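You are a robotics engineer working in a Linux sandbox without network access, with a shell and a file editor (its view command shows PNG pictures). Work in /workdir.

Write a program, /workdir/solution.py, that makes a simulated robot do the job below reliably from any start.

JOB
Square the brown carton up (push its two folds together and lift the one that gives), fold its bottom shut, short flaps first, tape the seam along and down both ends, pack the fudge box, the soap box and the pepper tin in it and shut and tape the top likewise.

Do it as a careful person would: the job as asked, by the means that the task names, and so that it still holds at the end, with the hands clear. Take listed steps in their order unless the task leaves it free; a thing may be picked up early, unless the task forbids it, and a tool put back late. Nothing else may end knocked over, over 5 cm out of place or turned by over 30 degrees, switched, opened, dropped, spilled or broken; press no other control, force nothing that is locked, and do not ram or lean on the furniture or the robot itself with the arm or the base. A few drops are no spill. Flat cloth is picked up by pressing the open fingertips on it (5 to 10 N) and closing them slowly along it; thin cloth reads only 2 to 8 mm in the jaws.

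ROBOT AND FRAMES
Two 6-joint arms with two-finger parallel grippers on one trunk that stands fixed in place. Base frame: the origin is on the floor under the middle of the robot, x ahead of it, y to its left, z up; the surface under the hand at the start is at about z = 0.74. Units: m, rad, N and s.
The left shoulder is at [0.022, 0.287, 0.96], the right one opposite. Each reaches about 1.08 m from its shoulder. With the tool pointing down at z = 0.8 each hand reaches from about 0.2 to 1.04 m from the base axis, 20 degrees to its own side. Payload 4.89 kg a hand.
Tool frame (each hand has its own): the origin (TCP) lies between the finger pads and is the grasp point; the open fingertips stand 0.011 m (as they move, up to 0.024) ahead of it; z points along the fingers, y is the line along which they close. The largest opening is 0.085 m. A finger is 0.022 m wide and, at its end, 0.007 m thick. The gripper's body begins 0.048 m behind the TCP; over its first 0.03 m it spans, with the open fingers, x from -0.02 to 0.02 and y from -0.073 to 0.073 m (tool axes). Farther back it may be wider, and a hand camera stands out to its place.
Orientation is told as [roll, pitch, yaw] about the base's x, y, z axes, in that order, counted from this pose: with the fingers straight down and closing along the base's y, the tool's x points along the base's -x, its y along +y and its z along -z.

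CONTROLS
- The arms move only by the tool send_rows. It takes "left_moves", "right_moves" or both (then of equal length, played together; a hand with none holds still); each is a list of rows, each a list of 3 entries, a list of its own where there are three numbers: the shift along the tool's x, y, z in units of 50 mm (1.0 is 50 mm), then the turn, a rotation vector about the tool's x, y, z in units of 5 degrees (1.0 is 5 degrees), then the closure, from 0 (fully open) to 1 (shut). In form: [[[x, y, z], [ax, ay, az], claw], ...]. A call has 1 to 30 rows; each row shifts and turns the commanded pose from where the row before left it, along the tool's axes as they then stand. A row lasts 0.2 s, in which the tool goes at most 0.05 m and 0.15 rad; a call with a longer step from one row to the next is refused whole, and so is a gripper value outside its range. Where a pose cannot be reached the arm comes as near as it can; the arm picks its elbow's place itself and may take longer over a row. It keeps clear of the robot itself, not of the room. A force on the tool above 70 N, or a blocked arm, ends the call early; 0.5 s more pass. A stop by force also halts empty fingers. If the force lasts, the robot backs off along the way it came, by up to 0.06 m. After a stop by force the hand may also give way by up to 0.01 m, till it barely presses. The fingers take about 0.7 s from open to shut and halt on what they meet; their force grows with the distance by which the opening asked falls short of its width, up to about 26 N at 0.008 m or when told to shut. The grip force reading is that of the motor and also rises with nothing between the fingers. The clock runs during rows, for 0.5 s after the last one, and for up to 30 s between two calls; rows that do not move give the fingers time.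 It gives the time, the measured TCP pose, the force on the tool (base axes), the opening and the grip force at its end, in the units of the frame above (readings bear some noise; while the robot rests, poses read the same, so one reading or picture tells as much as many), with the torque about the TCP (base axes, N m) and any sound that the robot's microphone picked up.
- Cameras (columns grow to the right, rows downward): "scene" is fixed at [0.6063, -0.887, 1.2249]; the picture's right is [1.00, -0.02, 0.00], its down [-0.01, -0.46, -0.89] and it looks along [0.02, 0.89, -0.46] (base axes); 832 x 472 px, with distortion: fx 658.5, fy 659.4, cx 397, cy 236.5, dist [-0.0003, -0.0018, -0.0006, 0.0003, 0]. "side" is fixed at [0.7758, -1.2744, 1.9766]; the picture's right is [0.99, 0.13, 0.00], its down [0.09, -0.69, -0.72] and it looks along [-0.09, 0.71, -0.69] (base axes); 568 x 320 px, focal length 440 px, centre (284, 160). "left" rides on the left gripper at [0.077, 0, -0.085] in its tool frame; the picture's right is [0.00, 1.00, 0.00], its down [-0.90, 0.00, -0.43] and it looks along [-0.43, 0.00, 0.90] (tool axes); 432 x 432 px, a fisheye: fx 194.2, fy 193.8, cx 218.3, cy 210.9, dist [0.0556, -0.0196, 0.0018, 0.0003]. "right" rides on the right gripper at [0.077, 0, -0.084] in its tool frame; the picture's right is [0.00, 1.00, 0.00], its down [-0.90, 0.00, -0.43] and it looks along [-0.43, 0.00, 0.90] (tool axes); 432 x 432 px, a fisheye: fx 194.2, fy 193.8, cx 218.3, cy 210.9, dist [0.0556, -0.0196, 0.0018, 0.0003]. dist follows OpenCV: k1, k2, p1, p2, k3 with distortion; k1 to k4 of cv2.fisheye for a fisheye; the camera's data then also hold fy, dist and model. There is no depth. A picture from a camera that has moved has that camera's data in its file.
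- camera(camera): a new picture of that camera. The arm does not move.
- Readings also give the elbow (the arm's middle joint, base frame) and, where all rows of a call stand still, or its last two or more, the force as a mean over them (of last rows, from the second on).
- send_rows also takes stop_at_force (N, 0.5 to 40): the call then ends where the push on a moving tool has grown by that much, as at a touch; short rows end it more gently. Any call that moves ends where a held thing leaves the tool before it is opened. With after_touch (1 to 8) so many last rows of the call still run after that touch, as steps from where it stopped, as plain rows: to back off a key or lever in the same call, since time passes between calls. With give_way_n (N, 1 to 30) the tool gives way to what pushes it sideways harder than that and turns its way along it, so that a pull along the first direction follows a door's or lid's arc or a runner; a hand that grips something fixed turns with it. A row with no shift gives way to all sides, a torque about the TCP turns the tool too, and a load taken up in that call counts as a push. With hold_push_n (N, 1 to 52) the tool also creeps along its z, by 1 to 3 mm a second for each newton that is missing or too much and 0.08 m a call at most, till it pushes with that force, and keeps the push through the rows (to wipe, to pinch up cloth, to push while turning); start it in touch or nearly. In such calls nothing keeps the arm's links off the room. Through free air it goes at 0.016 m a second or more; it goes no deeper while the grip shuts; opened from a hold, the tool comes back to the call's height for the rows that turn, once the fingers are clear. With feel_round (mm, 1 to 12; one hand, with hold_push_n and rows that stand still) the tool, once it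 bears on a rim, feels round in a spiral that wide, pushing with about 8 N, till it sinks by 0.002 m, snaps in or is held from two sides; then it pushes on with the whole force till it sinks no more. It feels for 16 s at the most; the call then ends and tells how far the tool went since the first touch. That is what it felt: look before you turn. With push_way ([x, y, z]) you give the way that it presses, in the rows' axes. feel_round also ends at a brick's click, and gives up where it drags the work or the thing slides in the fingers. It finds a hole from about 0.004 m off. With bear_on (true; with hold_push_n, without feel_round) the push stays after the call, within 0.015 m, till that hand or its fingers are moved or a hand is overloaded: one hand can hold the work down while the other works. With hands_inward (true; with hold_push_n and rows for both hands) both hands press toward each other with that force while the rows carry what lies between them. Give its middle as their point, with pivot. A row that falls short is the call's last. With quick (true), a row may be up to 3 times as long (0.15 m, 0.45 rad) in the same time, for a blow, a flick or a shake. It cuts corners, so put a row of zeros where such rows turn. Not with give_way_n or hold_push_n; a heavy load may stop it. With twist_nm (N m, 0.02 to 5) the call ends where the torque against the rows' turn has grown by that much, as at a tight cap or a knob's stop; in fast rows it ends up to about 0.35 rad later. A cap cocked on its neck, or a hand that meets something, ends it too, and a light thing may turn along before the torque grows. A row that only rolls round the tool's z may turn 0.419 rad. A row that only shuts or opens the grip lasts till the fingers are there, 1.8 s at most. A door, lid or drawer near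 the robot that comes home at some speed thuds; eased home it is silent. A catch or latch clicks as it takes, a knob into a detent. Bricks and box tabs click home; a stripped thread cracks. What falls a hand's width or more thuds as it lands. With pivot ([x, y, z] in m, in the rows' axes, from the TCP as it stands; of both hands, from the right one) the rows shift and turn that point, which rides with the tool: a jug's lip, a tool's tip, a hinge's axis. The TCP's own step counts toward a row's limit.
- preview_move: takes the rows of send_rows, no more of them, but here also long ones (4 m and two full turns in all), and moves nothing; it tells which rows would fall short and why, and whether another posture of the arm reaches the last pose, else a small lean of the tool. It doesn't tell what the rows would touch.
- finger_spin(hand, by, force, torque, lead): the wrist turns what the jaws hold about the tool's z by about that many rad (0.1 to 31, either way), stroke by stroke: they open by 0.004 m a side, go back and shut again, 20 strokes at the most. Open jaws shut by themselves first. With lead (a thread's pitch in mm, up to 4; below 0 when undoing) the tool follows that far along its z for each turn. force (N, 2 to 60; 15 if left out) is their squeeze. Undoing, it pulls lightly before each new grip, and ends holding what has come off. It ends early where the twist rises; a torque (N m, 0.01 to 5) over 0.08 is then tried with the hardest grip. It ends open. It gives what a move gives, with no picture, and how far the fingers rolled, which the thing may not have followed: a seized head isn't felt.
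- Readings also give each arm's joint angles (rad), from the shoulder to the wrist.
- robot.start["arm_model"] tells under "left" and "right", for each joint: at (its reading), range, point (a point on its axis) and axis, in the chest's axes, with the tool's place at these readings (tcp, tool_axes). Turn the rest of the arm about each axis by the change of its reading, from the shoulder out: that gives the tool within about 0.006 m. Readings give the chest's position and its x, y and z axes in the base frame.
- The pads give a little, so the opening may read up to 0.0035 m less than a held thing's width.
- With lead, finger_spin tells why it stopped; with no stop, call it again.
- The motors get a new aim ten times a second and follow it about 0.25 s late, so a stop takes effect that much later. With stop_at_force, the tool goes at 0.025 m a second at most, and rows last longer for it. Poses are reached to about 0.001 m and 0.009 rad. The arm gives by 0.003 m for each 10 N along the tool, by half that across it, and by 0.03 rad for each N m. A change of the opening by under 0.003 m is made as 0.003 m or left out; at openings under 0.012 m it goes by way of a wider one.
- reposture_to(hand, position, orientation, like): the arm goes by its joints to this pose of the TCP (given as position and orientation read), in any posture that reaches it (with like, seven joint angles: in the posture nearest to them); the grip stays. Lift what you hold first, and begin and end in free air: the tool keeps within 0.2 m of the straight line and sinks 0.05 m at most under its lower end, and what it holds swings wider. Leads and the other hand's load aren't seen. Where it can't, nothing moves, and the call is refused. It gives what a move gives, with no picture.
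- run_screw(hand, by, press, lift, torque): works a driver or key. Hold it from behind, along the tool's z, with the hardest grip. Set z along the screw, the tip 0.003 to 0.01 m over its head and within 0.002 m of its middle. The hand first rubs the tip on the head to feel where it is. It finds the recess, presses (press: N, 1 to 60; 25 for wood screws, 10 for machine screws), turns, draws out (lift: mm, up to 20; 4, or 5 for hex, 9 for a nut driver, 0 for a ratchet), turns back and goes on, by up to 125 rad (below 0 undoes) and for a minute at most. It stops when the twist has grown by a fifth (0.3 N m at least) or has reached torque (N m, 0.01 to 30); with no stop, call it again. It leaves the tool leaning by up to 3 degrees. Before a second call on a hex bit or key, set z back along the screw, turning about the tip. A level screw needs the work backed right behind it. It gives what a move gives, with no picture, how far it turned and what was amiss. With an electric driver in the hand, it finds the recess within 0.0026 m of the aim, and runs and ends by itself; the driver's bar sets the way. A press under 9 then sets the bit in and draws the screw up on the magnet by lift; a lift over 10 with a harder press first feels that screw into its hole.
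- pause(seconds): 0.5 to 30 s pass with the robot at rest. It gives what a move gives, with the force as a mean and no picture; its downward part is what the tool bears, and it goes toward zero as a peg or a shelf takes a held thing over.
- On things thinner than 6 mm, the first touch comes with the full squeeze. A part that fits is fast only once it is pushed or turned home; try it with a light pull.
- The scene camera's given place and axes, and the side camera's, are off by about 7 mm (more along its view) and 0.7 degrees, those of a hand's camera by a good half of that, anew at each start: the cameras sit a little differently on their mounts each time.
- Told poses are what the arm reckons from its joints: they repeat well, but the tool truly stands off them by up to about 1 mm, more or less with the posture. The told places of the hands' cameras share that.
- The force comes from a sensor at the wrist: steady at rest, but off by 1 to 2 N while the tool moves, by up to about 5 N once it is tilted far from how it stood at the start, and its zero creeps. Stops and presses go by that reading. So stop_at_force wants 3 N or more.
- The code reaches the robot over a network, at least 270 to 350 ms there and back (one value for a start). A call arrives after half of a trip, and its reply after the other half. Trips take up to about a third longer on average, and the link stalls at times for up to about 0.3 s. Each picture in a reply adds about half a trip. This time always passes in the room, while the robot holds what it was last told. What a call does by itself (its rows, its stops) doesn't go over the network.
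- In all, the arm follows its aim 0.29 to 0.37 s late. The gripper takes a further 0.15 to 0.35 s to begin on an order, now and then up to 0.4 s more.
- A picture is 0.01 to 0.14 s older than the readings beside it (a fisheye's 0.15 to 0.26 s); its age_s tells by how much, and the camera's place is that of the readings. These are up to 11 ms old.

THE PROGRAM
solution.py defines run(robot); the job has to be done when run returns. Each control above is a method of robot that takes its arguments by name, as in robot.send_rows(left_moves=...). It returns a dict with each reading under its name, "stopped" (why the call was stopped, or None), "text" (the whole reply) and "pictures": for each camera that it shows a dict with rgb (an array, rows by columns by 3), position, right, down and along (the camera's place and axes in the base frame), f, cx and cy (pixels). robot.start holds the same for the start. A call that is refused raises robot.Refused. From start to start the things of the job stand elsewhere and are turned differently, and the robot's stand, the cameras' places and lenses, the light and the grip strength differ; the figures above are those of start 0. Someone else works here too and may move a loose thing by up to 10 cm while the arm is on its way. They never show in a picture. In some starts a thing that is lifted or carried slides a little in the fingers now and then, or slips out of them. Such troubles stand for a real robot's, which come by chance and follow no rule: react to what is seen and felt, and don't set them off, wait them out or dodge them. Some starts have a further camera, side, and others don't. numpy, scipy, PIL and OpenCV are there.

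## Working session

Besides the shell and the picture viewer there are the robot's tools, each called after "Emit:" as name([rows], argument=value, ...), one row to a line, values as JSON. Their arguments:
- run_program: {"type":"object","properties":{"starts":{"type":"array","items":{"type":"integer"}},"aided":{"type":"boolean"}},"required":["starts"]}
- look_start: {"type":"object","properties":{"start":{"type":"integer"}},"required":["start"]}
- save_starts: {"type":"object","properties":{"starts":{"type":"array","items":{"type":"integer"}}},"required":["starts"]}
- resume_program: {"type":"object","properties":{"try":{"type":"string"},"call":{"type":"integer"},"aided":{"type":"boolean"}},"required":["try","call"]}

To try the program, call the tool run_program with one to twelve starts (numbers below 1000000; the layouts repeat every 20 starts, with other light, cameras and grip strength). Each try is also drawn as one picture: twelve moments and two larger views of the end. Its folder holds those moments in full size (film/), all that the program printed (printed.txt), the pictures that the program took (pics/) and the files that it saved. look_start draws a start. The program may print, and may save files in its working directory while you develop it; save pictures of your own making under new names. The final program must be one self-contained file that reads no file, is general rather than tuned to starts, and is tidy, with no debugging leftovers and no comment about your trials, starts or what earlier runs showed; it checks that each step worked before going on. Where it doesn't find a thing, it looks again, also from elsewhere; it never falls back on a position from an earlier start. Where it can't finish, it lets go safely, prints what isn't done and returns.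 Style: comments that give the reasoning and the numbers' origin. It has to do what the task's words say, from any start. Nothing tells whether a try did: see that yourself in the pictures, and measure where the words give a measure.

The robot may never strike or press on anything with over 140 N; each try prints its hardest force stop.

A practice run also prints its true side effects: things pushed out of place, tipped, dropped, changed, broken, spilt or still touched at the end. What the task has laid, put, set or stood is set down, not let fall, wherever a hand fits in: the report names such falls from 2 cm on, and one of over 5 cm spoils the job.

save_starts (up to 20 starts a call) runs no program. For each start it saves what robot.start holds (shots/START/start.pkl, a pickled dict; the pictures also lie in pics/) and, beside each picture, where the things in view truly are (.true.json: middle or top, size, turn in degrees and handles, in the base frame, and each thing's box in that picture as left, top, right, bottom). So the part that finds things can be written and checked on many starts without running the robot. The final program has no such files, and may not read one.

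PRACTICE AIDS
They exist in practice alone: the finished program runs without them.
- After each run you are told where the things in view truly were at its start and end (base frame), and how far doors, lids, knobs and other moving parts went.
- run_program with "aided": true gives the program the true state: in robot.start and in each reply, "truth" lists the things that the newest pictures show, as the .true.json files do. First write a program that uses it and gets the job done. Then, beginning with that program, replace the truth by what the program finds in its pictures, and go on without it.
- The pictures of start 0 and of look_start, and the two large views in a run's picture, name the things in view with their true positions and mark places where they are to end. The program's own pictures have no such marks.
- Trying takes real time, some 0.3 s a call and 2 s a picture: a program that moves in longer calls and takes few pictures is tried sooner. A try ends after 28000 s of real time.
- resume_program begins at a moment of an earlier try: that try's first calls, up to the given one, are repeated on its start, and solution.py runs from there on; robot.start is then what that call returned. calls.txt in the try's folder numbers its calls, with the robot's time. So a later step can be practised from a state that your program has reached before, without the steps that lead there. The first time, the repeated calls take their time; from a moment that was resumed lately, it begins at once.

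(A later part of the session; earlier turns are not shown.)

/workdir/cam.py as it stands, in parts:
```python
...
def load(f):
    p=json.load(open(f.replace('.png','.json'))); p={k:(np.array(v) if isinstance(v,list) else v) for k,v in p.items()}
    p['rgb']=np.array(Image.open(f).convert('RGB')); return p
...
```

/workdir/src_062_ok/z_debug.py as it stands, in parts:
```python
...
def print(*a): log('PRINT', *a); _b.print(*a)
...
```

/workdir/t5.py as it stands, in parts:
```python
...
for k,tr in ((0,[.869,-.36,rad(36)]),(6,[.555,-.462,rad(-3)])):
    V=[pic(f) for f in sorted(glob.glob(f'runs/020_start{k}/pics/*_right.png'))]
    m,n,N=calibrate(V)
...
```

```bash
cd /workdir; for s in 809 818 804; do echo $s; ls runs/063_start$s/pics | grep png | tr '\n' ' ' | sed 's/_left.png/L/g; s/_right.png/R/g'; echo; done; sed -n 790,850p src/f_job.py; sed -n 63,168p src/f_job.py
```

```text
809
000L 000R 000_scene.png 000_side.png 002L 003R 007L 008R 012L 013R 017L 018R 022L 023R 043L 044R 048L 049R 076L 077R 081L 082R 098L 099R 103L 104R 115L 116R 120L 121R 132L 133R 136L 137R 149L 150R 153R 159R 166R 169R 172R 186R 223R 242R 253R 258L 259R 262L 263R 276L 277R 280L 281R 295L 296R 299L 300R 314L 315R 319L 320R 324L 333L 334R 341L 342R 345L 346R 351L 359L 360R 374L 375R 379L 388L 389R 396L 397R 401L 402R 406L 414L 415R 423L 424R 430L 431R 435L 438L 442L 445L 448L 451L 454L 461L 462R 465L 466R 469L 470R 473L 474R 477L 478R 481L 482R 486L 487R 490L 491R 494L 495R 498L 499R 505L 506R 510L 511R 514L 515R 518L 519R 522L 523R 526L 527R 530L 531R 535L 536R 539L 540R 543L 544R 550L 551R 554L 555R 558L 559R 563L 564R 567L 568R 571L 572R 575L 576R 579L 580R 583L 584R 587L 588R 595L 596R 599L 600R 603L 604R 607L 608R 611L 612R 615L 616R 619L 620R 624L 625R 628L 629R 632L 633R 639L 640R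 643L 644R 647L 648R 651L 652R 656L 657R 660L 661R 664L 665R 668L 669R 672L 673R 676L 677R 683L 684R 688L 689R 692L 693R 696L 697R 700L 701R 704L 705R 708L 709R 712L 713R 716L 717R 721L 722R 
818
000L 000R 000_scene.png 000_side.png 002L 003R 007L 008R 012L 013R 017L 018R 022L 023R 042L 043R 047L 048R 076L 077R 081L 082R 098L 099R 103L 104R 115L 116R 120L 121R 131L 132R 136L 137R 147L 148R 151R 157R 164R 167R 170R 186R 223R 246R 262R 265R 278R 281R 296R 299R 313R 316R 325R 328R 331R 344R 348L 349R 353L 354R 366L 367R 370L 371R 385L 386R 389L 390R 404L 405R 408L 409R 414L 422L 423R 430L 431R 435L 436R 440L 448L 449R 457L 458R 461L 462R 466L 475L 476R 481L 484L 496L 497R 501L 504L 513L 514R 521L 522R 525L 526R 536L 537R 540L 541R 551L 552R 555L 556R 565L 566R 569R 574R 580R 584R 587R 602R 635R 654R 665R 669L 670R 
804
000L 000R 000_scene.png 000_side.png 002L 003R 007L 008R 012L 013R 017L 018R 022L 023R 043L 044R 048L 049R 076L 077R 081L 082R 098L 099R 103L 104R 115L 116R 120L 121R 131L 132R 136L 137R 147L 148R 151R 157R 164R 167R 170R 183R 219R 241R 252R 257L 258R 261L 262R 276L 277R 281L 282R 294L 295R 299L 300R 314L 315R 318L 319R 323L 332L 333R 340L 341R 344L 345R 350L 358L 359R 367L 368R 371L 372R 376L 385L 386R 393L 394R 397L 398R 408L 409R 412L 413R 423L 424R 427L 428R 438L 440R 443R 448R 454R 457R 460R 474R 507R 527R 537R 541L 542R 549L 550R 560L 561R 564R 569R 576R 579R 582R 595R 630R 649R 659R 663L 664R 670L 671R 682L 683R 686R 691R 697R 700R 703R 716R 751R 771R 781R 785L 786R 
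        require(not arms.go(touch=6, step=0.005, left=on_goods(name, place, foot, aside)),
                f'the hand has come down on the {name}')
        arms.grip('left', 1)
        self.load, self.slips['left'], room.goods[name] = name, np.zeros(3), place
        self.homes.setdefault(name, (place, foot))
        require(abs(arms.opening('left') - GOODS[name][1][1]) < 0.006, f'the {name} is not in the jaws')
        arms.shift('left', 0.03 * Z, step=0.01)
        arms.go(step=0.025, left=on_goods(name, place, CARRY_HEIGHT))

    def set_down(self, place, foot):
        """Lowers the held goods till they stand, and lets go."""
        arms, name = self.arms, self.load

        def at(height):
            return self.holding('left', on_goods(name, place, height))

        touched = (arms.go(touch=5, step=0.005, left=at(foot + 0.012))
                   or arms.go(touch=4, step=0.002, left=at(foot - 0.015)))
        # It may have slid down in the fingers by as much as the pads reach over it.
        require(touched and arms.aim['left'][0][2] - at(foot)[0][2] < 0.02, f'the {name} has not come to stand')
        arms.grip('left', 0)
        self.load, self.room.goods[name], self.feet[name] = None, place, foot
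        arms.go(step=0.02, left=on_goods(name, place, CARRY_HEIGHT))

    def put_goods_back(self):
        arms, name = self.arms, self.load
        if name and arms.opening('left') > 0.02:
            place, foot = self.homes[name]
            arms.travel(step=0.03, swing=0.1, left=on_goods(name, place, CARRY_HEIGHT))
            self.set_down(place, foot)
        self.load = None

    def pack(self, name):
        def over(place):
            return on_goods(name, packed(name, place), CARRY_HEIGHT)

        self.approach_carton(lambda place: {**self.watching(place), 'left': over(place) + (0,)})
        self.pick(name)
        self.arms.travel(step=0.03, swing=0.1, left=over(self.carton))
        # The goods fill the left camera's picture, so the right one tells whether the carton is still there.
        left, right = self.look()
        place, sure = self.find_carton([right], self.carton, 0.12)
        require(not sure or norm((place - self.carton) * [1, 1, 0.15]) < 0.025, 'the carton has been moved')
        self.check_goods(name, left)
        require(abs(self.slips['left'][2]) < 0.12, f'the {name} has turned in the fingers')
        goal = packed(name, self.carton)
        self.set_down(goal, PACKING[name][1])
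        views = self.look()
        self.carton = self.find_carton(views, self.carton, 0.12)[0]
        place, sure = self.find_goods(name, views[:1], goal, 0.04)
        # The short flaps pass the stack with 11 mm to spare; across the carton there is more room.
        along, across, _ = np.abs(to_own(packed(name, self.carton), spot(place)))
        across += GOODS[name][1][0] / 2 * abs(place[2] - goal[2])
        require(sure and self.lies[name] != TOPPLED and across < 0.01 and along < 0.016,
                f'the {name} is not in its place')
        del self.room.goods[name]

    # ---- the whole

    def shut_and_tape(self):
        for step in (self.make_room, self.fold_short_flaps, self.fold_long_flaps, self.tape):
    def spots(self, x, y, step=0.006):
        """Places all over a part of the table."""
        own = grid(np.arange(*x, step), np.arange(*y, step), [0])
        return np.c_[to_base(self.room.table, own)[:, :2], np.full(len(own), self.room.table[2])]

    def survey(self):
        """Finds the table, learns how the cameras sit and finds the things."""
        first = self.look()
        table, score = find_table(first)
        if score < 0.4:
            # The table lies ahead and to the right.
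            self.arms.travel(left=vantage('left', np.array([0.5, 0.0, TABLE]), 0.45, 15),
                             right=vantage('right', np.array([0.6, -0.4, TABLE]), 0.45, 15))
            raise Trouble('the table is not found')
        series = [first]
        for poses in Room(table).surveying():
            self.arms.travel(**poses)
            series.append(self.look())
        for hand, views in zip(HANDS, zip(*series)):
            self.mounts[hand] = calibrate(views)
        views = series[0] + series[-1]
        table = fit(TABLE_RIM, views, table)[0]
        self.wood = wood_tint(views, table)
        for view in sum(series, []):
            view.wood = self.wood
        room = self.room = Room(table, free_depth(views, table))

        def in_any_look(name, find, least):
            place, score = max(map(find, series), key=lambda found: found[1])[:2]
            require(score > least, f'the {name} is not found')
            return place

        places = np.vstack([self.spots((0.3, 0.7), (0.03, 0.32), 0.008) + [0, 0, yaw] for yaw in span(0.8, 0.05)])
        self.flat = in_any_look('flat carton', lambda views: find_flat(views, places), SURE_FLAT)
        spots = self.spots((0.55, 0.95), (0, 0.45))
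        room.gun = in_any_look('tape gun', lambda views: find_gun(views, spots), SURE)
        spots = self.spots((0, 0.4), (0, 0.42)) * [1, 1, 0] + BOARD * Z
        for name in GOODS:
            if name == 'fudge box':
                # Its colour is that of much else, so it is sought on the board, which the soap gives away.
                room.board = find_board(series[-1][:1], room.goods['soap box'])[0]
                spots = spots[within(room.board, BOARD_HALF, spots)]
            room.goods[name] = in_any_look(name, lambda views: find_goods(name, views[:1], spots), SURE_FLAT)
            spots = spots[norm(spots[:, :2] - room.goods[name][:2]) > 0.07]

    def home_in(self, name, place, find, hover, reach=0.12):
        """Hovers over a thing until a look from there shows it where it was thought to be.

        Where that look is unsure, the hands step back and look farther round.
        """
        def stays(found):
            return norm((found - place) * [1, 1, 0.15]) < 0.015

        wider, at_rest = 0.12, False        # a thing may have been moved by 0.1 m
        for _ in range(5):
            poses = hover(place)
            self.arms.travel(**poses)
            found, sure = find(self.look(list(poses)), place, reach)
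            if stays(found) and (sure or at_rest):
                return found if sure else place
            if not sure:
                self.arms.travel(**self.room.watching(spot(place, 0, 0, 0.1), list(poses)))
                found, sure = find(self.look(list(poses)), place, wider)
                wider, at_rest = 0.3, sure and stays(found)
            place = found if sure else place
        raise Trouble(f'the {name} is not found')

    def find_flat(self, views, near, reach):
        place, score = max(fit(FLAT, views, near), find_flat(views, around(near, reach, 3 * min(reach, 0.12))),
                              key=lambda found: found[1])
        return place, score > SURE_FLAT and norm(place[:2] - near[:2]) < 1.5 * reach

    def find_gun(self, views, near, reach):
        place, score = find_gun(views, around(moved(near, *HUB[:2]), reach, 0, 0.005))
        return np.r_[place[:2], near[2] + wrap(place[2] - near[2])], score > SURE

    def find_carton(self, views, near, reach):
        place, score = find_carton(self.state, views, near, reach)
        return place, score > SURE and norm(place[:2] - near[:2]) < 1.5 * reach

    def approach_carton(self, hover):
        # From close by too little of the carton is seen to search for it; there it is only confirmed.
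        self.carton = self.home_in('carton', self.carton, self.find_carton, hover, 0.016)

    def watching(self, place, aside=50):
        return self.room.watching(spot(place, 0, 0, self.state.top - 0.08), aside=aside)

    def watch_carton(self, aside=50):
        """Both hands step back and look at the carton."""
        self.arms.travel(**self.watching(self.carton, aside))
        return self.look()

    def expect(self, state, complaint):
        """The carton has to look more like a new state than like the one that it was in."""
        old, self.state = self.state, state
        views = self.watch_carton()
        found = {s: find_carton(s, views, self.carton, 0.12) for s in {old, state}}
        if max(score for _, score in found.values()) < SURE and {old.upper, old.lower} <= {OPEN, SHUT}:
            # It may have tumbled onto any side.
            found = {s: find_carton(s, views, self.carton, 0.3) for s in itertools.accumulate(
                range(3), lambda s, _: s.turned(), initial=old)}
        seen = max(found, key=lambda s: found[s][1])
        require(found[seen][1] > SURE, 'the carton is not found')
        self.state, self.carton = seen, found[seen][0]
        require(seen == state, complaint)
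```

View /workdir/runs/063_start809/film.png

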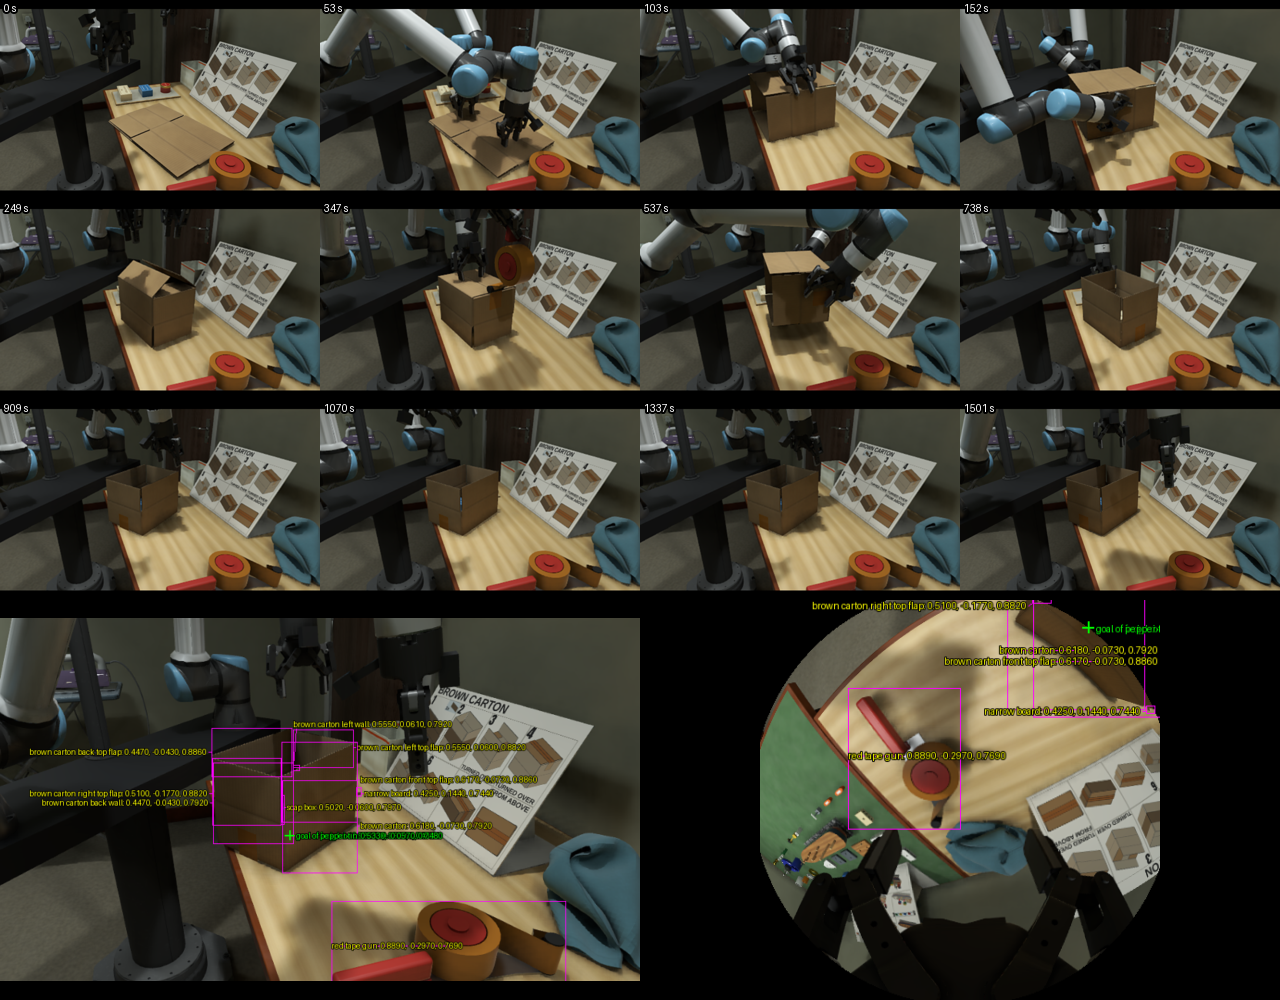

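View /workdir/runs/063_start818/film.png

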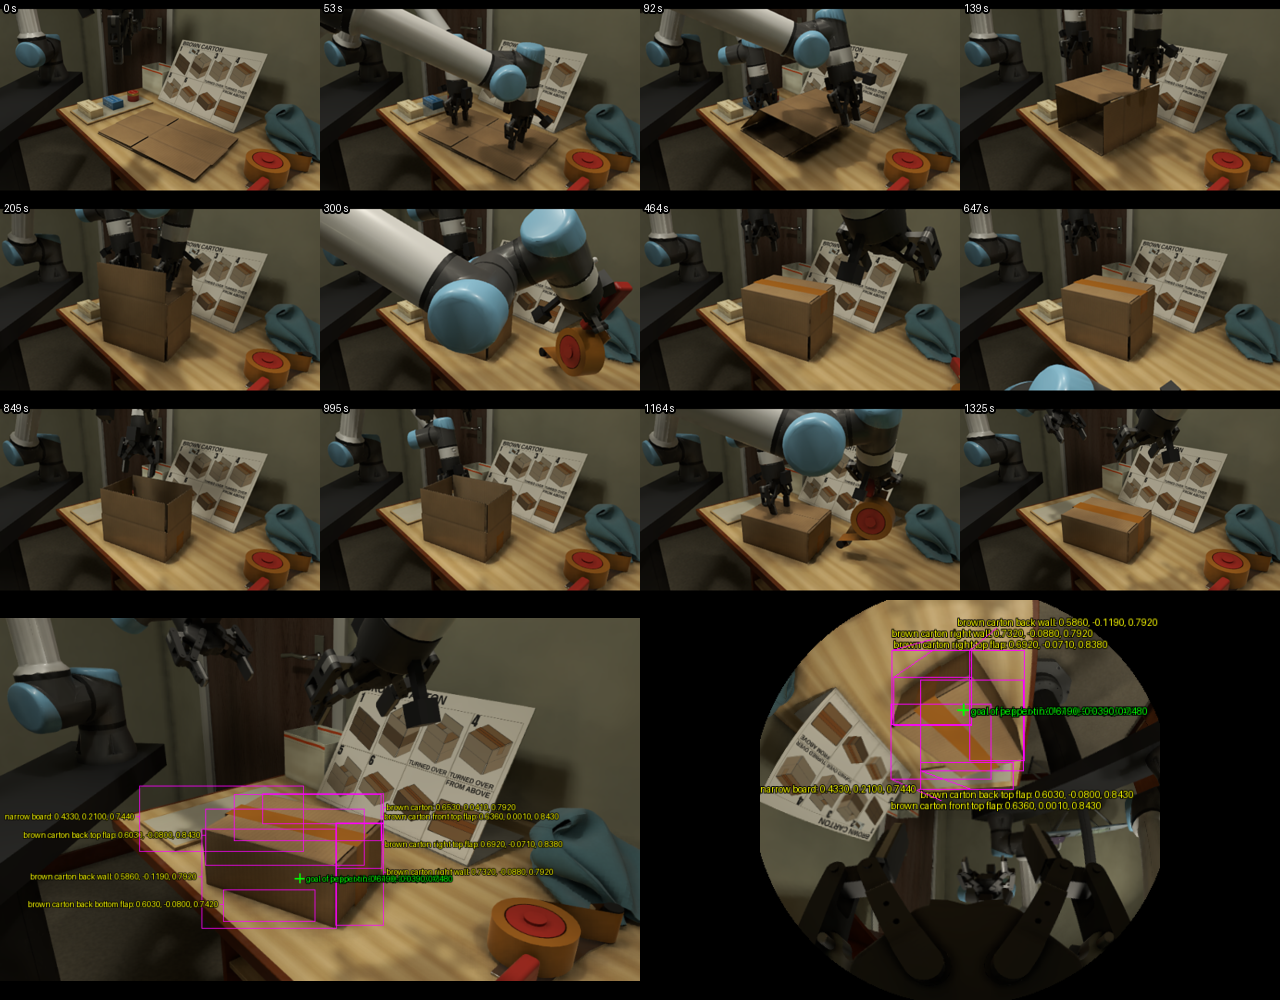

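```bash
cd /workdir; cat > sheet.py <<'E'
import sys,glob,json
from PIL import Image,ImageDraw
out,run,cols,*ns=sys.argv[1:]; cols=int(cols); S=300
im=Image.new('RGB',(S*cols,S*(-(-len(ns)//cols)))); d=ImageDraw.Draw(im)
for i,n in enumerate(ns):
    f=glob.glob(f'runs/{run}/pics/{int(n):03d}_*t.png')[0]; j=json.load(open(f[:-3]+'json'))
    im.paste(Image.open(f).resize((S,S),Image.LANCZOS).point(lambda v:min(255,int(255*(v/255)**.7))),(S*(i%cols),S*(i//cols))); d.text((S*(i%cols)+3,S*(i//cols)+3),f.split('/')[-1][:-4],fill='yellow')
    print(n,[round(x,3) for x in j['position']],[round(x,2) for x in j['along']])
im.save(out)
E
python3 sheet.py v/d.png 063_start809 5 406 414 415 423 424 430 431 435 438 442 445 448 451 454 461; python3 sheet.py v/e.png 063_start818 5 170 186 223 246 262 265 278 281 296 299; awk '$1>=350 && $1<=425' runs/063_start809/calls.txt | awk '{printf "%s:%s:%s ", $1,$2,substr($4,1,4)}'; echo; awk '$1>=195 && $1<=262' runs/063_start818/calls.txt | awk '{printf "%s:%s:%s ", $1,$2,substr($4,1,4)}'
```

```text
406 [0.433, 0.271, 0.96] [0.51, -0.39, -0.76]
414 [0.594, -0.136, 1.05] [0.26, 0.6, -0.76]
415 [0.57, -0.374, 1.16] [0.16, 0.91, -0.38]
423 [0.594, -0.137, 1.049] [0.26, 0.6, -0.76]
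424 [0.57, -0.374, 1.16] [0.16, 0.91, -0.38]
430 [0.593, -0.137, 1.049] [0.27, 0.59, -0.76]
431 [0.568, -0.368, 1.16] [0.15, 0.91, -0.39]
435 [0.695, -0.096, 0.96] [-0.38, 0.53, -0.76]
438 [0.601, -0.131, 0.961] [0.26, 0.59, -0.76]
442 [0.53, -0.083, 0.961] [0.64, 0.07, -0.76]
445 [0.647, -0.143, 0.96] [-0.38, 0.53, -0.76]
448 [0.392, 0.117, 1.15] [0.68, -0.62, -0.39]
451 [0.644, -0.139, 0.961] [-0.38, 0.53, -0.76]
454 [0.388, 0.121, 1.151] [0.68, -0.63, -0.39]
461 [0.594, -0.136, 1.049] [0.27, 0.59, -0.76]
170 [0.765, -0.219, 1.055] [0.33, 0.88, -0.34]
186 [0.74, -0.208, 1.136] [0.33, 0.88, -0.33]
223 [0.304, -0.011, 1.049] [0.65, 0.73, -0.18]
246 [0.808, -0.238, 1.177] [0.33, 0.88, -0.35]
262 [0.775, -0.446, 1.09] [0.56, 0.73, -0.38]
265 [0.725, -0.054, 1.09] [0.73, -0.56, -0.38]
278 [0.926, -0.487, 1.091] [0.62, 0.69, -0.38]
281 [0.877, -0.13, 1.092] [0.78, -0.49, -0.38]
296 [0.705, -0.473, 1.091] [0.57, 0.73, -0.38]
299 [0.661, -0.078, 1.09] [0.72, -0.57, -0.38]
350:775.8:send 351:777.2:paus 352:777.6:came 353:778.3:came 354:782.8:send 355:784.4:send 356:785.8:paus 357:786.2:came 358:788.2:send 359:791.5:send 360:794.2:send 361:796.0:send 362:798.6:send 363:803.7:send 364:805.1:paus 365:805.4:came 366:806.0:came 367:813.9:send 368:815.5:send 369:818.5:send 370:820.1:send 371:823.0:send 372:824.4:paus 373:824.7:came 374:825.3:came 375:830.1:send 376:831.6:send 377:835.8:send 378:839.9:send 379:841.2:paus 380:841.6:came 381:842.2:came 382:845.6:send 383:847.3:send 384:848.6:paus 385:849.0:came 386:854.6:send 387:856.0:paus 388:856.4:came 389:860.4:send 390:861.8:paus 391:862.1:came 392:867.8:send 393:869.1:paus 394:869.5:came 395:876.1:send 396:877.4:paus 397:877.8:came 398:885.5:send 399:886.9:paus 400:887.3:came 401:893.9:send 402:895.3:paus 403:895.6:came 404:900.6:send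 405:901.9:send 406:905.1:send 407:909.2:send 408:910.6:paus 409:911.0:came 410:911.6:came 411:916.5:send 412:917.8:paus 413:918.2:came 414:918.8:came 415:924.2:send 416:925.6:paus 417:925.9:came 418:926.5:came 419:931.3:send 420:932.8:paus 421:933.2:came 422:933.7:came 423:943.8:send 424:945.2:paus 425:945.6:came 
195:411.9:send 196:414.0:send 197:415.6:send 198:417.1:send 199:418.5:send 200:419.8:send 201:421.6:send 202:422.9:send 203:424.7:send 204:426.9:send 205:429.2:send 206:432.9:send 207:436.3:send 208:437.7:send 209:439.0:paus 210:439.4:came 211:443.0:send 212:445.4:send 213:447.1:send 214:449.2:send 215:450.4:send 216:452.1:send 217:453.5:send 218:456.7:send 219:458.4:send 220:459.6:send 221:461.0:send 222:464.4:send 223:465.7:paus 224:466.1:came 225:471.1:send 226:472.4:paus 227:472.8:came 228:481.4:send 229:482.8:paus 230:486.4:send 231:487.7:send 232:489.1:send 233:490.2:send 234:491.3:send 235:496.7:send 236:498.4:send 237:505.4:send 238:506.8:paus 239:507.1:came 240:511.7:send 241:513.1:paus 242:513.5:came 243:520.5:send 244:522.1:send 245:525.8:send 246:528.7:send 247:530.5:send 248:537.4:send 249:538.8:send 250:540.4:send 251:542.5:send 252:543.9:send 253:548.0:send 254:549.4:paus 255:549.7:came 256:554.2:send 257:555.5:paus 258:555.9:came 259:565.0:send 260:566.5:send 261:570.0:send 262:571.8:send 
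```

View /workdir/v/d.png

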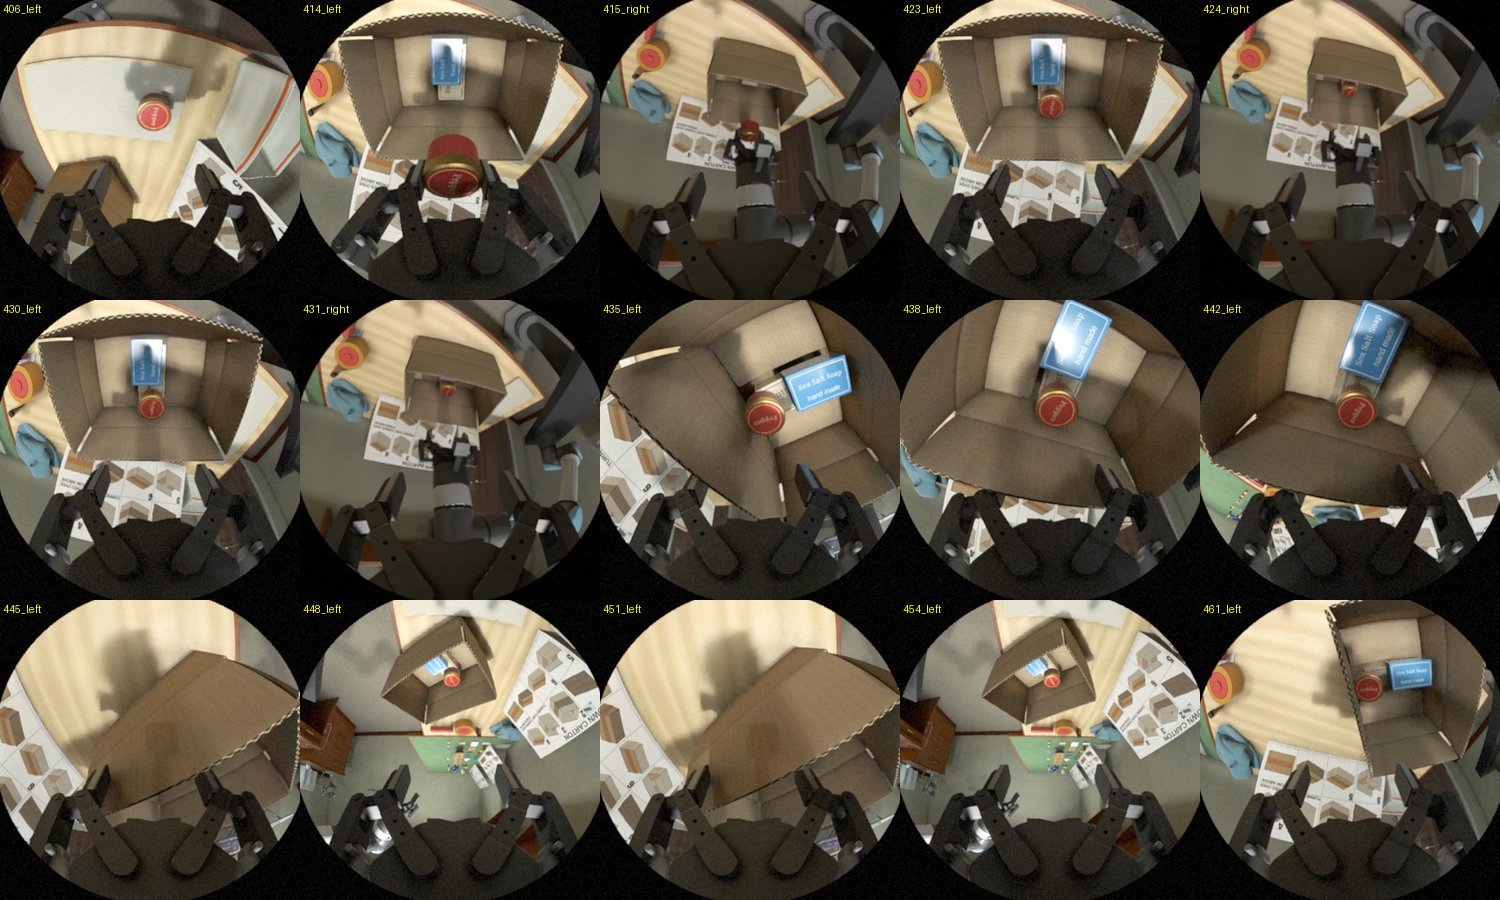

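View /workdir/v/e.png

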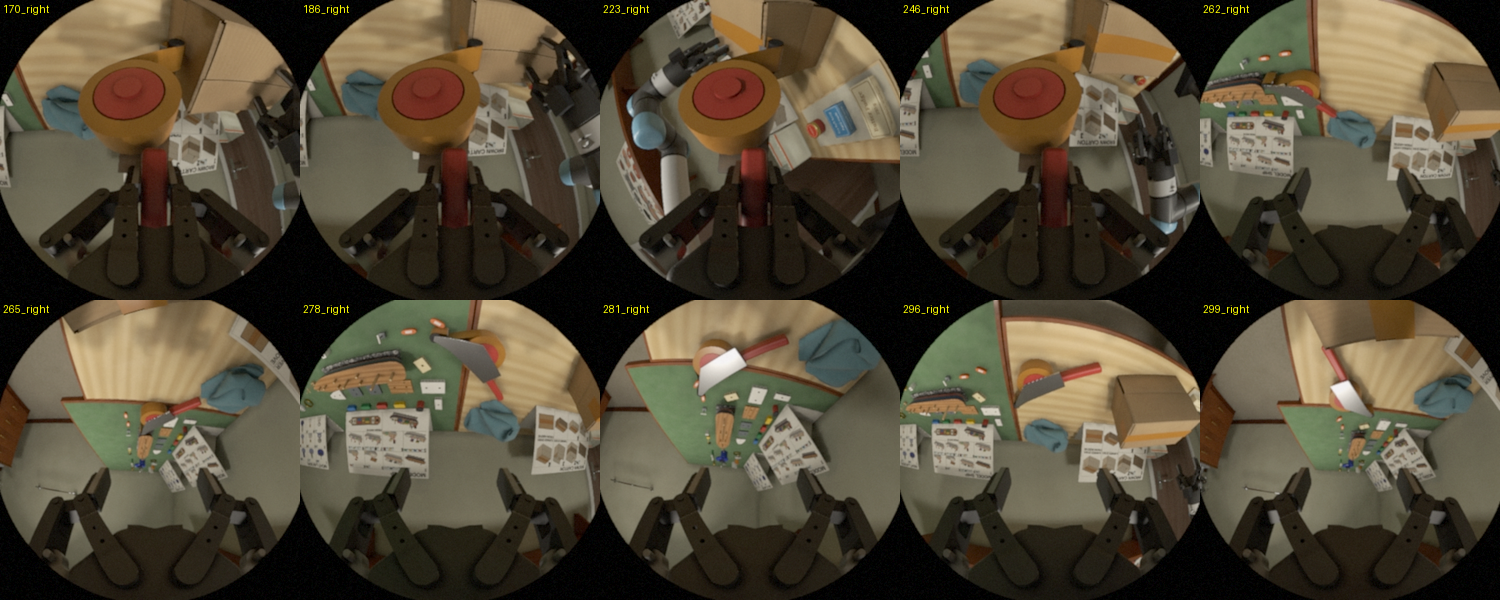

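```bash
cd /workdir; python3 - <<'E'
from PIL import Image,ImageDraw
import glob
def g(run,n): return Image.open(glob.glob(f'runs/{run}/pics/{n:03d}_*t.png')[0]).point(lambda v:min(255,int(255*(v/255)**.7)))
im=Image.new('RGB',(1500,750)); d=ImageDraw.Draw(im)
for i,n in enumerate([541,542,663,664,785,786]):
    im.paste(g('063_start804',n).crop((126,20,306,200)).resize((250,250),Image.LANCZOS),(250*i,0)); d.text((250*i+3,3),str(n),fill='blue')
for i,(n,b) in enumerate([(262,(60,40,210,190)),(278,(100,0,250,150)),(296,(40,20,190,170))]):
    im.paste(g('063_start818',n).crop(b).resize((500,500),Image.LANCZOS),(500*i,250)); d.text((500*i+3,253),str(n),fill='yellow')
im.save('v/d.png')
E
grep -n "def taped_shares" -A32 src/d_things.py; grep -n "^def find_carton" -A24 src/d_things.py; grep -n "^def find_goods" -A30 src/d_things.py; grep -n "^GOODS\|^PACKING\|^CARRY_HEIGHT\|^HALF_\|^FLOOR" -A4 src/*.py | cut -d- -f3- | head -50; grep -n "def way_to_pick" -A18 src/e_poses.py; grep -n "^def on_goods" -A10 src/e_poses.py; cat rp.py | head -30
```

```text
265:def taped_shares(views, place, level):
266-    """How much of the seam, and of 45 mm down each end, stands out from the card to both sides."""
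267-    seam = grid(span(0.112, 0.008), [0], [level + HALF_HEIGHT])
268-    legs = [grid([s * HALF_LENGTH], [0], level + HALF_HEIGHT - np.arange(0.01, 0.046, 0.005)) for s in (-1, 1)]
269-    for points, normal in zip([seam] + legs, (Z, -EX, EX)):
270-        facing = [unit(to_own(place, view.eye) - points.mean(0)) @ normal for view in views]
271-        if max(facing) < 0.2:
272-            continue        # no camera gets round that end; the roller has felt its way along it
273-        view = views[np.argmax(facing)]
274-        across = points[:, None] + np.outer([-0.045, 0.045, -0.006, 0.006], EY)     # the tape is 48 mm wide
275-        colour = sample(view.soft, view.pixels(to_base(place, across)))
276-        # In the light the tape has less blue than the card, and in shade more red.
277-        marks = np.array([colour[..., 0] - colour[..., 2], colour[..., 0]])
278-        yield ((marks[..., 2:].min(-1) - marks[..., :2].mean(-1)).max(0) > 0.12).mean()
249:def find_carton(state, views, near, reach):
250-    return search(carton_shape(state), views, around(near, reach, min(0.6, 3 * reach), 0.008, 0.06))
251-
252-
253-def find_skew(views, base, reach):
254-    """For the carton being squared up: the place of the wall that it lies on, its skew in degrees and the score."""
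255-    def at(skew, base, reach):
256-        lead = -HALF_WIDTH * np.sin(rad(skew))
257-        places = around(moved(base, lead), reach, 0.12, 0.008, 0.06)
258-        place, score = search(carton_shape(State(OPEN, OPEN, True), skew), views, places, tries=2)
259-        return moved(place, -lead), skew, score
260-
261-    base, skew, _ = max((at(skew, base, reach) for skew in range(-78, 7, 6)), key=lambda found: found[2])
262-    return max((at(skew + more, base, 0.008) for more in range(-4, 5, 2)), key=lambda found: found[2])
263-
264-
265-def taped_shares(views, place, level):
266-    """How much of the seam, and of 45 mm down each end, stands out from the card to both sides."""
267-    seam = grid(span(0.112, 0.008), [0], [level + HALF_HEIGHT])
268-    legs = [grid([s * HALF_LENGTH], [0], level + HALF_HEIGHT - np.arange(0.01, 0.046, 0.005)) for s in (-1, 1)]
269-    for points, normal in zip([seam] + legs, (Z, -EX, EX)):
270-        facing = [unit(to_own(place, view.eye) - points.mean(0)) @ normal for view in views]
271-        if max(facing) < 0.2:
272-            continue        # no camera gets round that end; the roller has felt its way along it
273-        view = views[np.argmax(facing)]
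158:def find_goods(name, views, spots, lie=LID_UP):
159-    """spots are (x, y, height of its foot) where its middle may be. Gives its place, score and foot."""
160-    colour, (length, width, height), _ = GOODS[name]
161-    top = np.vstack([circle(radius, height)[::2] for radius in (0.01, 0.021)])
162-    strip = grid(span(length / 4, length / 12), span(0.008, 0.008), [height])
163-    yaws = np.arange(0, np.pi, 0.09) if name != 'pepper tin' else span(np.pi * (lie == TOPPLED), 0.09)
164-    if lie == TOPPLED:
165-        top = top * [0.8, 0.8, 0] + (width - 0.005) * Z
166-
167-    def likeness(places, foot):
168-        # In shade the fudge has the board's colour, and only its print tells it from the gap beside it.
169-        return (0.3 * share(colour, views, places, top + foot * Z)
170-                + (0.5 * printed(views, places, strip + foot * Z) if lie == LID_UP else 0))
171-
172-    found = []
173-    for foot in np.unique(spots[:, 2]):
174-        here = spots[spots[:, 2] == foot] * [1, 1, 0]
175-        # Glare whitens a top in some views, so the colour only narrows the search.
176-        like = share(colour, views, here, top + foot * Z)
177-        if like.max() > 0.25:
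178-            places = (here[like >= 0.6 * like.max(), None] + np.outer(yaws, Z)).reshape(-1, 3)
179-            bonus = likeness(places, foot)
180-            count, tries = (6000, 6) if lie == LID_UP else (30000, 16)
181-            likely = np.argsort(-bonus)[:count]
182-            shape = goods_shape(name, foot, lie, bool(views[0].eye[2] - TABLE - foot < 0.28))
183-            place, score = search(shape, views, places[likely], bonus[likely], tries=tries)
184-            # A printed frame, or the edge of a lid's skirt, is easily taken for the end.
185-            for start in [moved(place, *by * (EY if lie == TOPPLED else EX)) for by in (-0.012, -0.006, 0.006, 0.012)]:
186-                other = fit(shape, views, start)
187-                if other[1] > score + 0.02:
188-                    place, score = other
src/d_things.py:64:GOODS = {'pepper tin': ('red', (0.055, 0.055, 0.039), (0.045, 0.045)),
         'soap box': ('blue', (0.085, 0.054, 0.034), (0.077, 0.044)),
         'fudge box': ('cream', (0.12, 0.055, 0.036), (0.108, 0.0457))}



src/d_things.py:203:HALF_LENGTH, HALF_WIDTH, HALF_HEIGHT = 0.1235, 0.0885, 0.0525
FLAP = 0.0855
# For each pair of flaps: how far its hinges are from the middle, sideways and upwards.
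SHORT_HINGE, LONG_HINGE = (0.1218, 0.0465), (0.0868, 0.0505)
# The flaps' angles in degrees (short ones, long ones) at one end of the carton.

src/e_poses.py:6:HALF_OPEN, HALF_OPEN_TIP = 0.45, 0.0212     # a closure, and how far the tips then stand ahead of the TCP
FINGER = 0.011                              # half a finger's width
src/e_poses.py:8:HALF_FLAT, SHORT_WALL = 0.205, 0.17


def tip_pose(tip, up, camera_side, closure=HALF_OPEN):
    """The pose that has the fingertips at a point and the hand along up from there."""

src/e_poses.py:243:FLOOR, PACKING_LEAN = 0.004, 15

           'soap box': (-0.036, 0.04, 1, -0.007),
           'pepper tin': (0.043, 0.04, -1, 0.0)}
src/e_poses.py:247:CARRY_HEIGHT = 0.22     # of their feet, 30 mm over the open flaps


def on_goods(name, place, foot, aside=0.0):
    """The left hand on one of the goods, its camera on the side of the place's +x."""
477:    def way_to_pick(self, name, place, foot):
478-        """The turn of the hand, and how far aside of the middle it comes down, so that it has room."""
479-        def margins(way):
480-            for height in (foot, foot + 0.06, CARRY_HEIGHT):
481-                yield self.margin({'left': on_goods(name, way[0], height, way[1]) + (0,)})
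482-
483-        turns = span(np.pi, np.pi / 6) if name == 'pepper tin' else [0, np.pi]
484-        outward = unit(spot(place) - SHOULDER['left'])
485-        places = sorted((moved(place, yaw=yaw) for yaw in turns), key=lambda p: axes(p)[0] @ outward)
486-        return best(((p, aside) for aside in (0, -0.009, 0.009) for p in places), margins, 0.008)[0]
487-
488-    def way_to_tip(self, name, lies, home, right):
489-        """Toppled goods are turned, where they lie or at their first place, till there is room to tip them lid up."""
490-        length, width, height = GOODS[name][1]
491-
492-        def ways():
493-            for side, (there, foot), turned, camera in itertools.product(
494-                    (-1, 1), (lies, home), sorted(span(5 * np.pi / 6, np.pi / 6), key=abs), (1, -1)):
495-                place = np.r_[there[:2], lies[0][2] + turned]
250:def on_goods(name, place, foot, aside=0.0):
251-    """The left hand on one of the goods, its camera on the side of the place's +x."""
252-    x = axes(place)[0]
253-    return spot(place, PACKING[name][3], aside, foot + GOODS[name][1][2] - 0.006), tool(-lean(x, PACKING_LEAN), x)
254-
255-
256-def tipping_goods(name, place, foot, side, camera):
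257-    """The left hand takes toppled goods by lid and bottom, and leans them past the 35 degrees where they tip."""
258-    (x, y), (_, width, height) = axes(place), GOODS[name][1]
259-    edge = spot(place, 0, side * height / 2, foot)
260-    grip = spot(place, 0, 0, foot + width), tool(-Z, camera * x)
# offline: the survey of a finished run, from its pictures
from vt import *
exec(compile(open('/workdir/src/f_job.py').read(),'f','exec'),globals())
import types
def raw(f):
    p=json.load(open(f.replace('.png','.json'))); p['rgb']=np.array(Image.open(f).convert('RGB')); return p
def files(run): return [f for f in sorted(glob.glob('/workdir/runs/'+run+'/pics/*.png'),key=lambda f:int(f.split('/')[-1].split('_')[0])) if not f.split('/')[-1].startswith('000_')]
def surveyed(run):
    F=files(run); it=iter(F)
    j=Job.__new__(Job); j.mounts=dict.fromkeys(HANDS,np.zeros(6)); j.wood=None
    j.arms=types.SimpleNamespace(travel=lambda **k:None)
    j.look=lambda hands=HANDS:[View(raw(next(it)),j.mounts[h],j.wood) for h in hands]
    j.survey(); j.run=run
    j.v=lambda *ns:[View(raw(f),j.mounts['left' if 'left' in f.split('/')[-1] else 'right'],j.wood) for f in F if int(f.split('/')[-1].split('_')[0]) in ns]
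    return j
```

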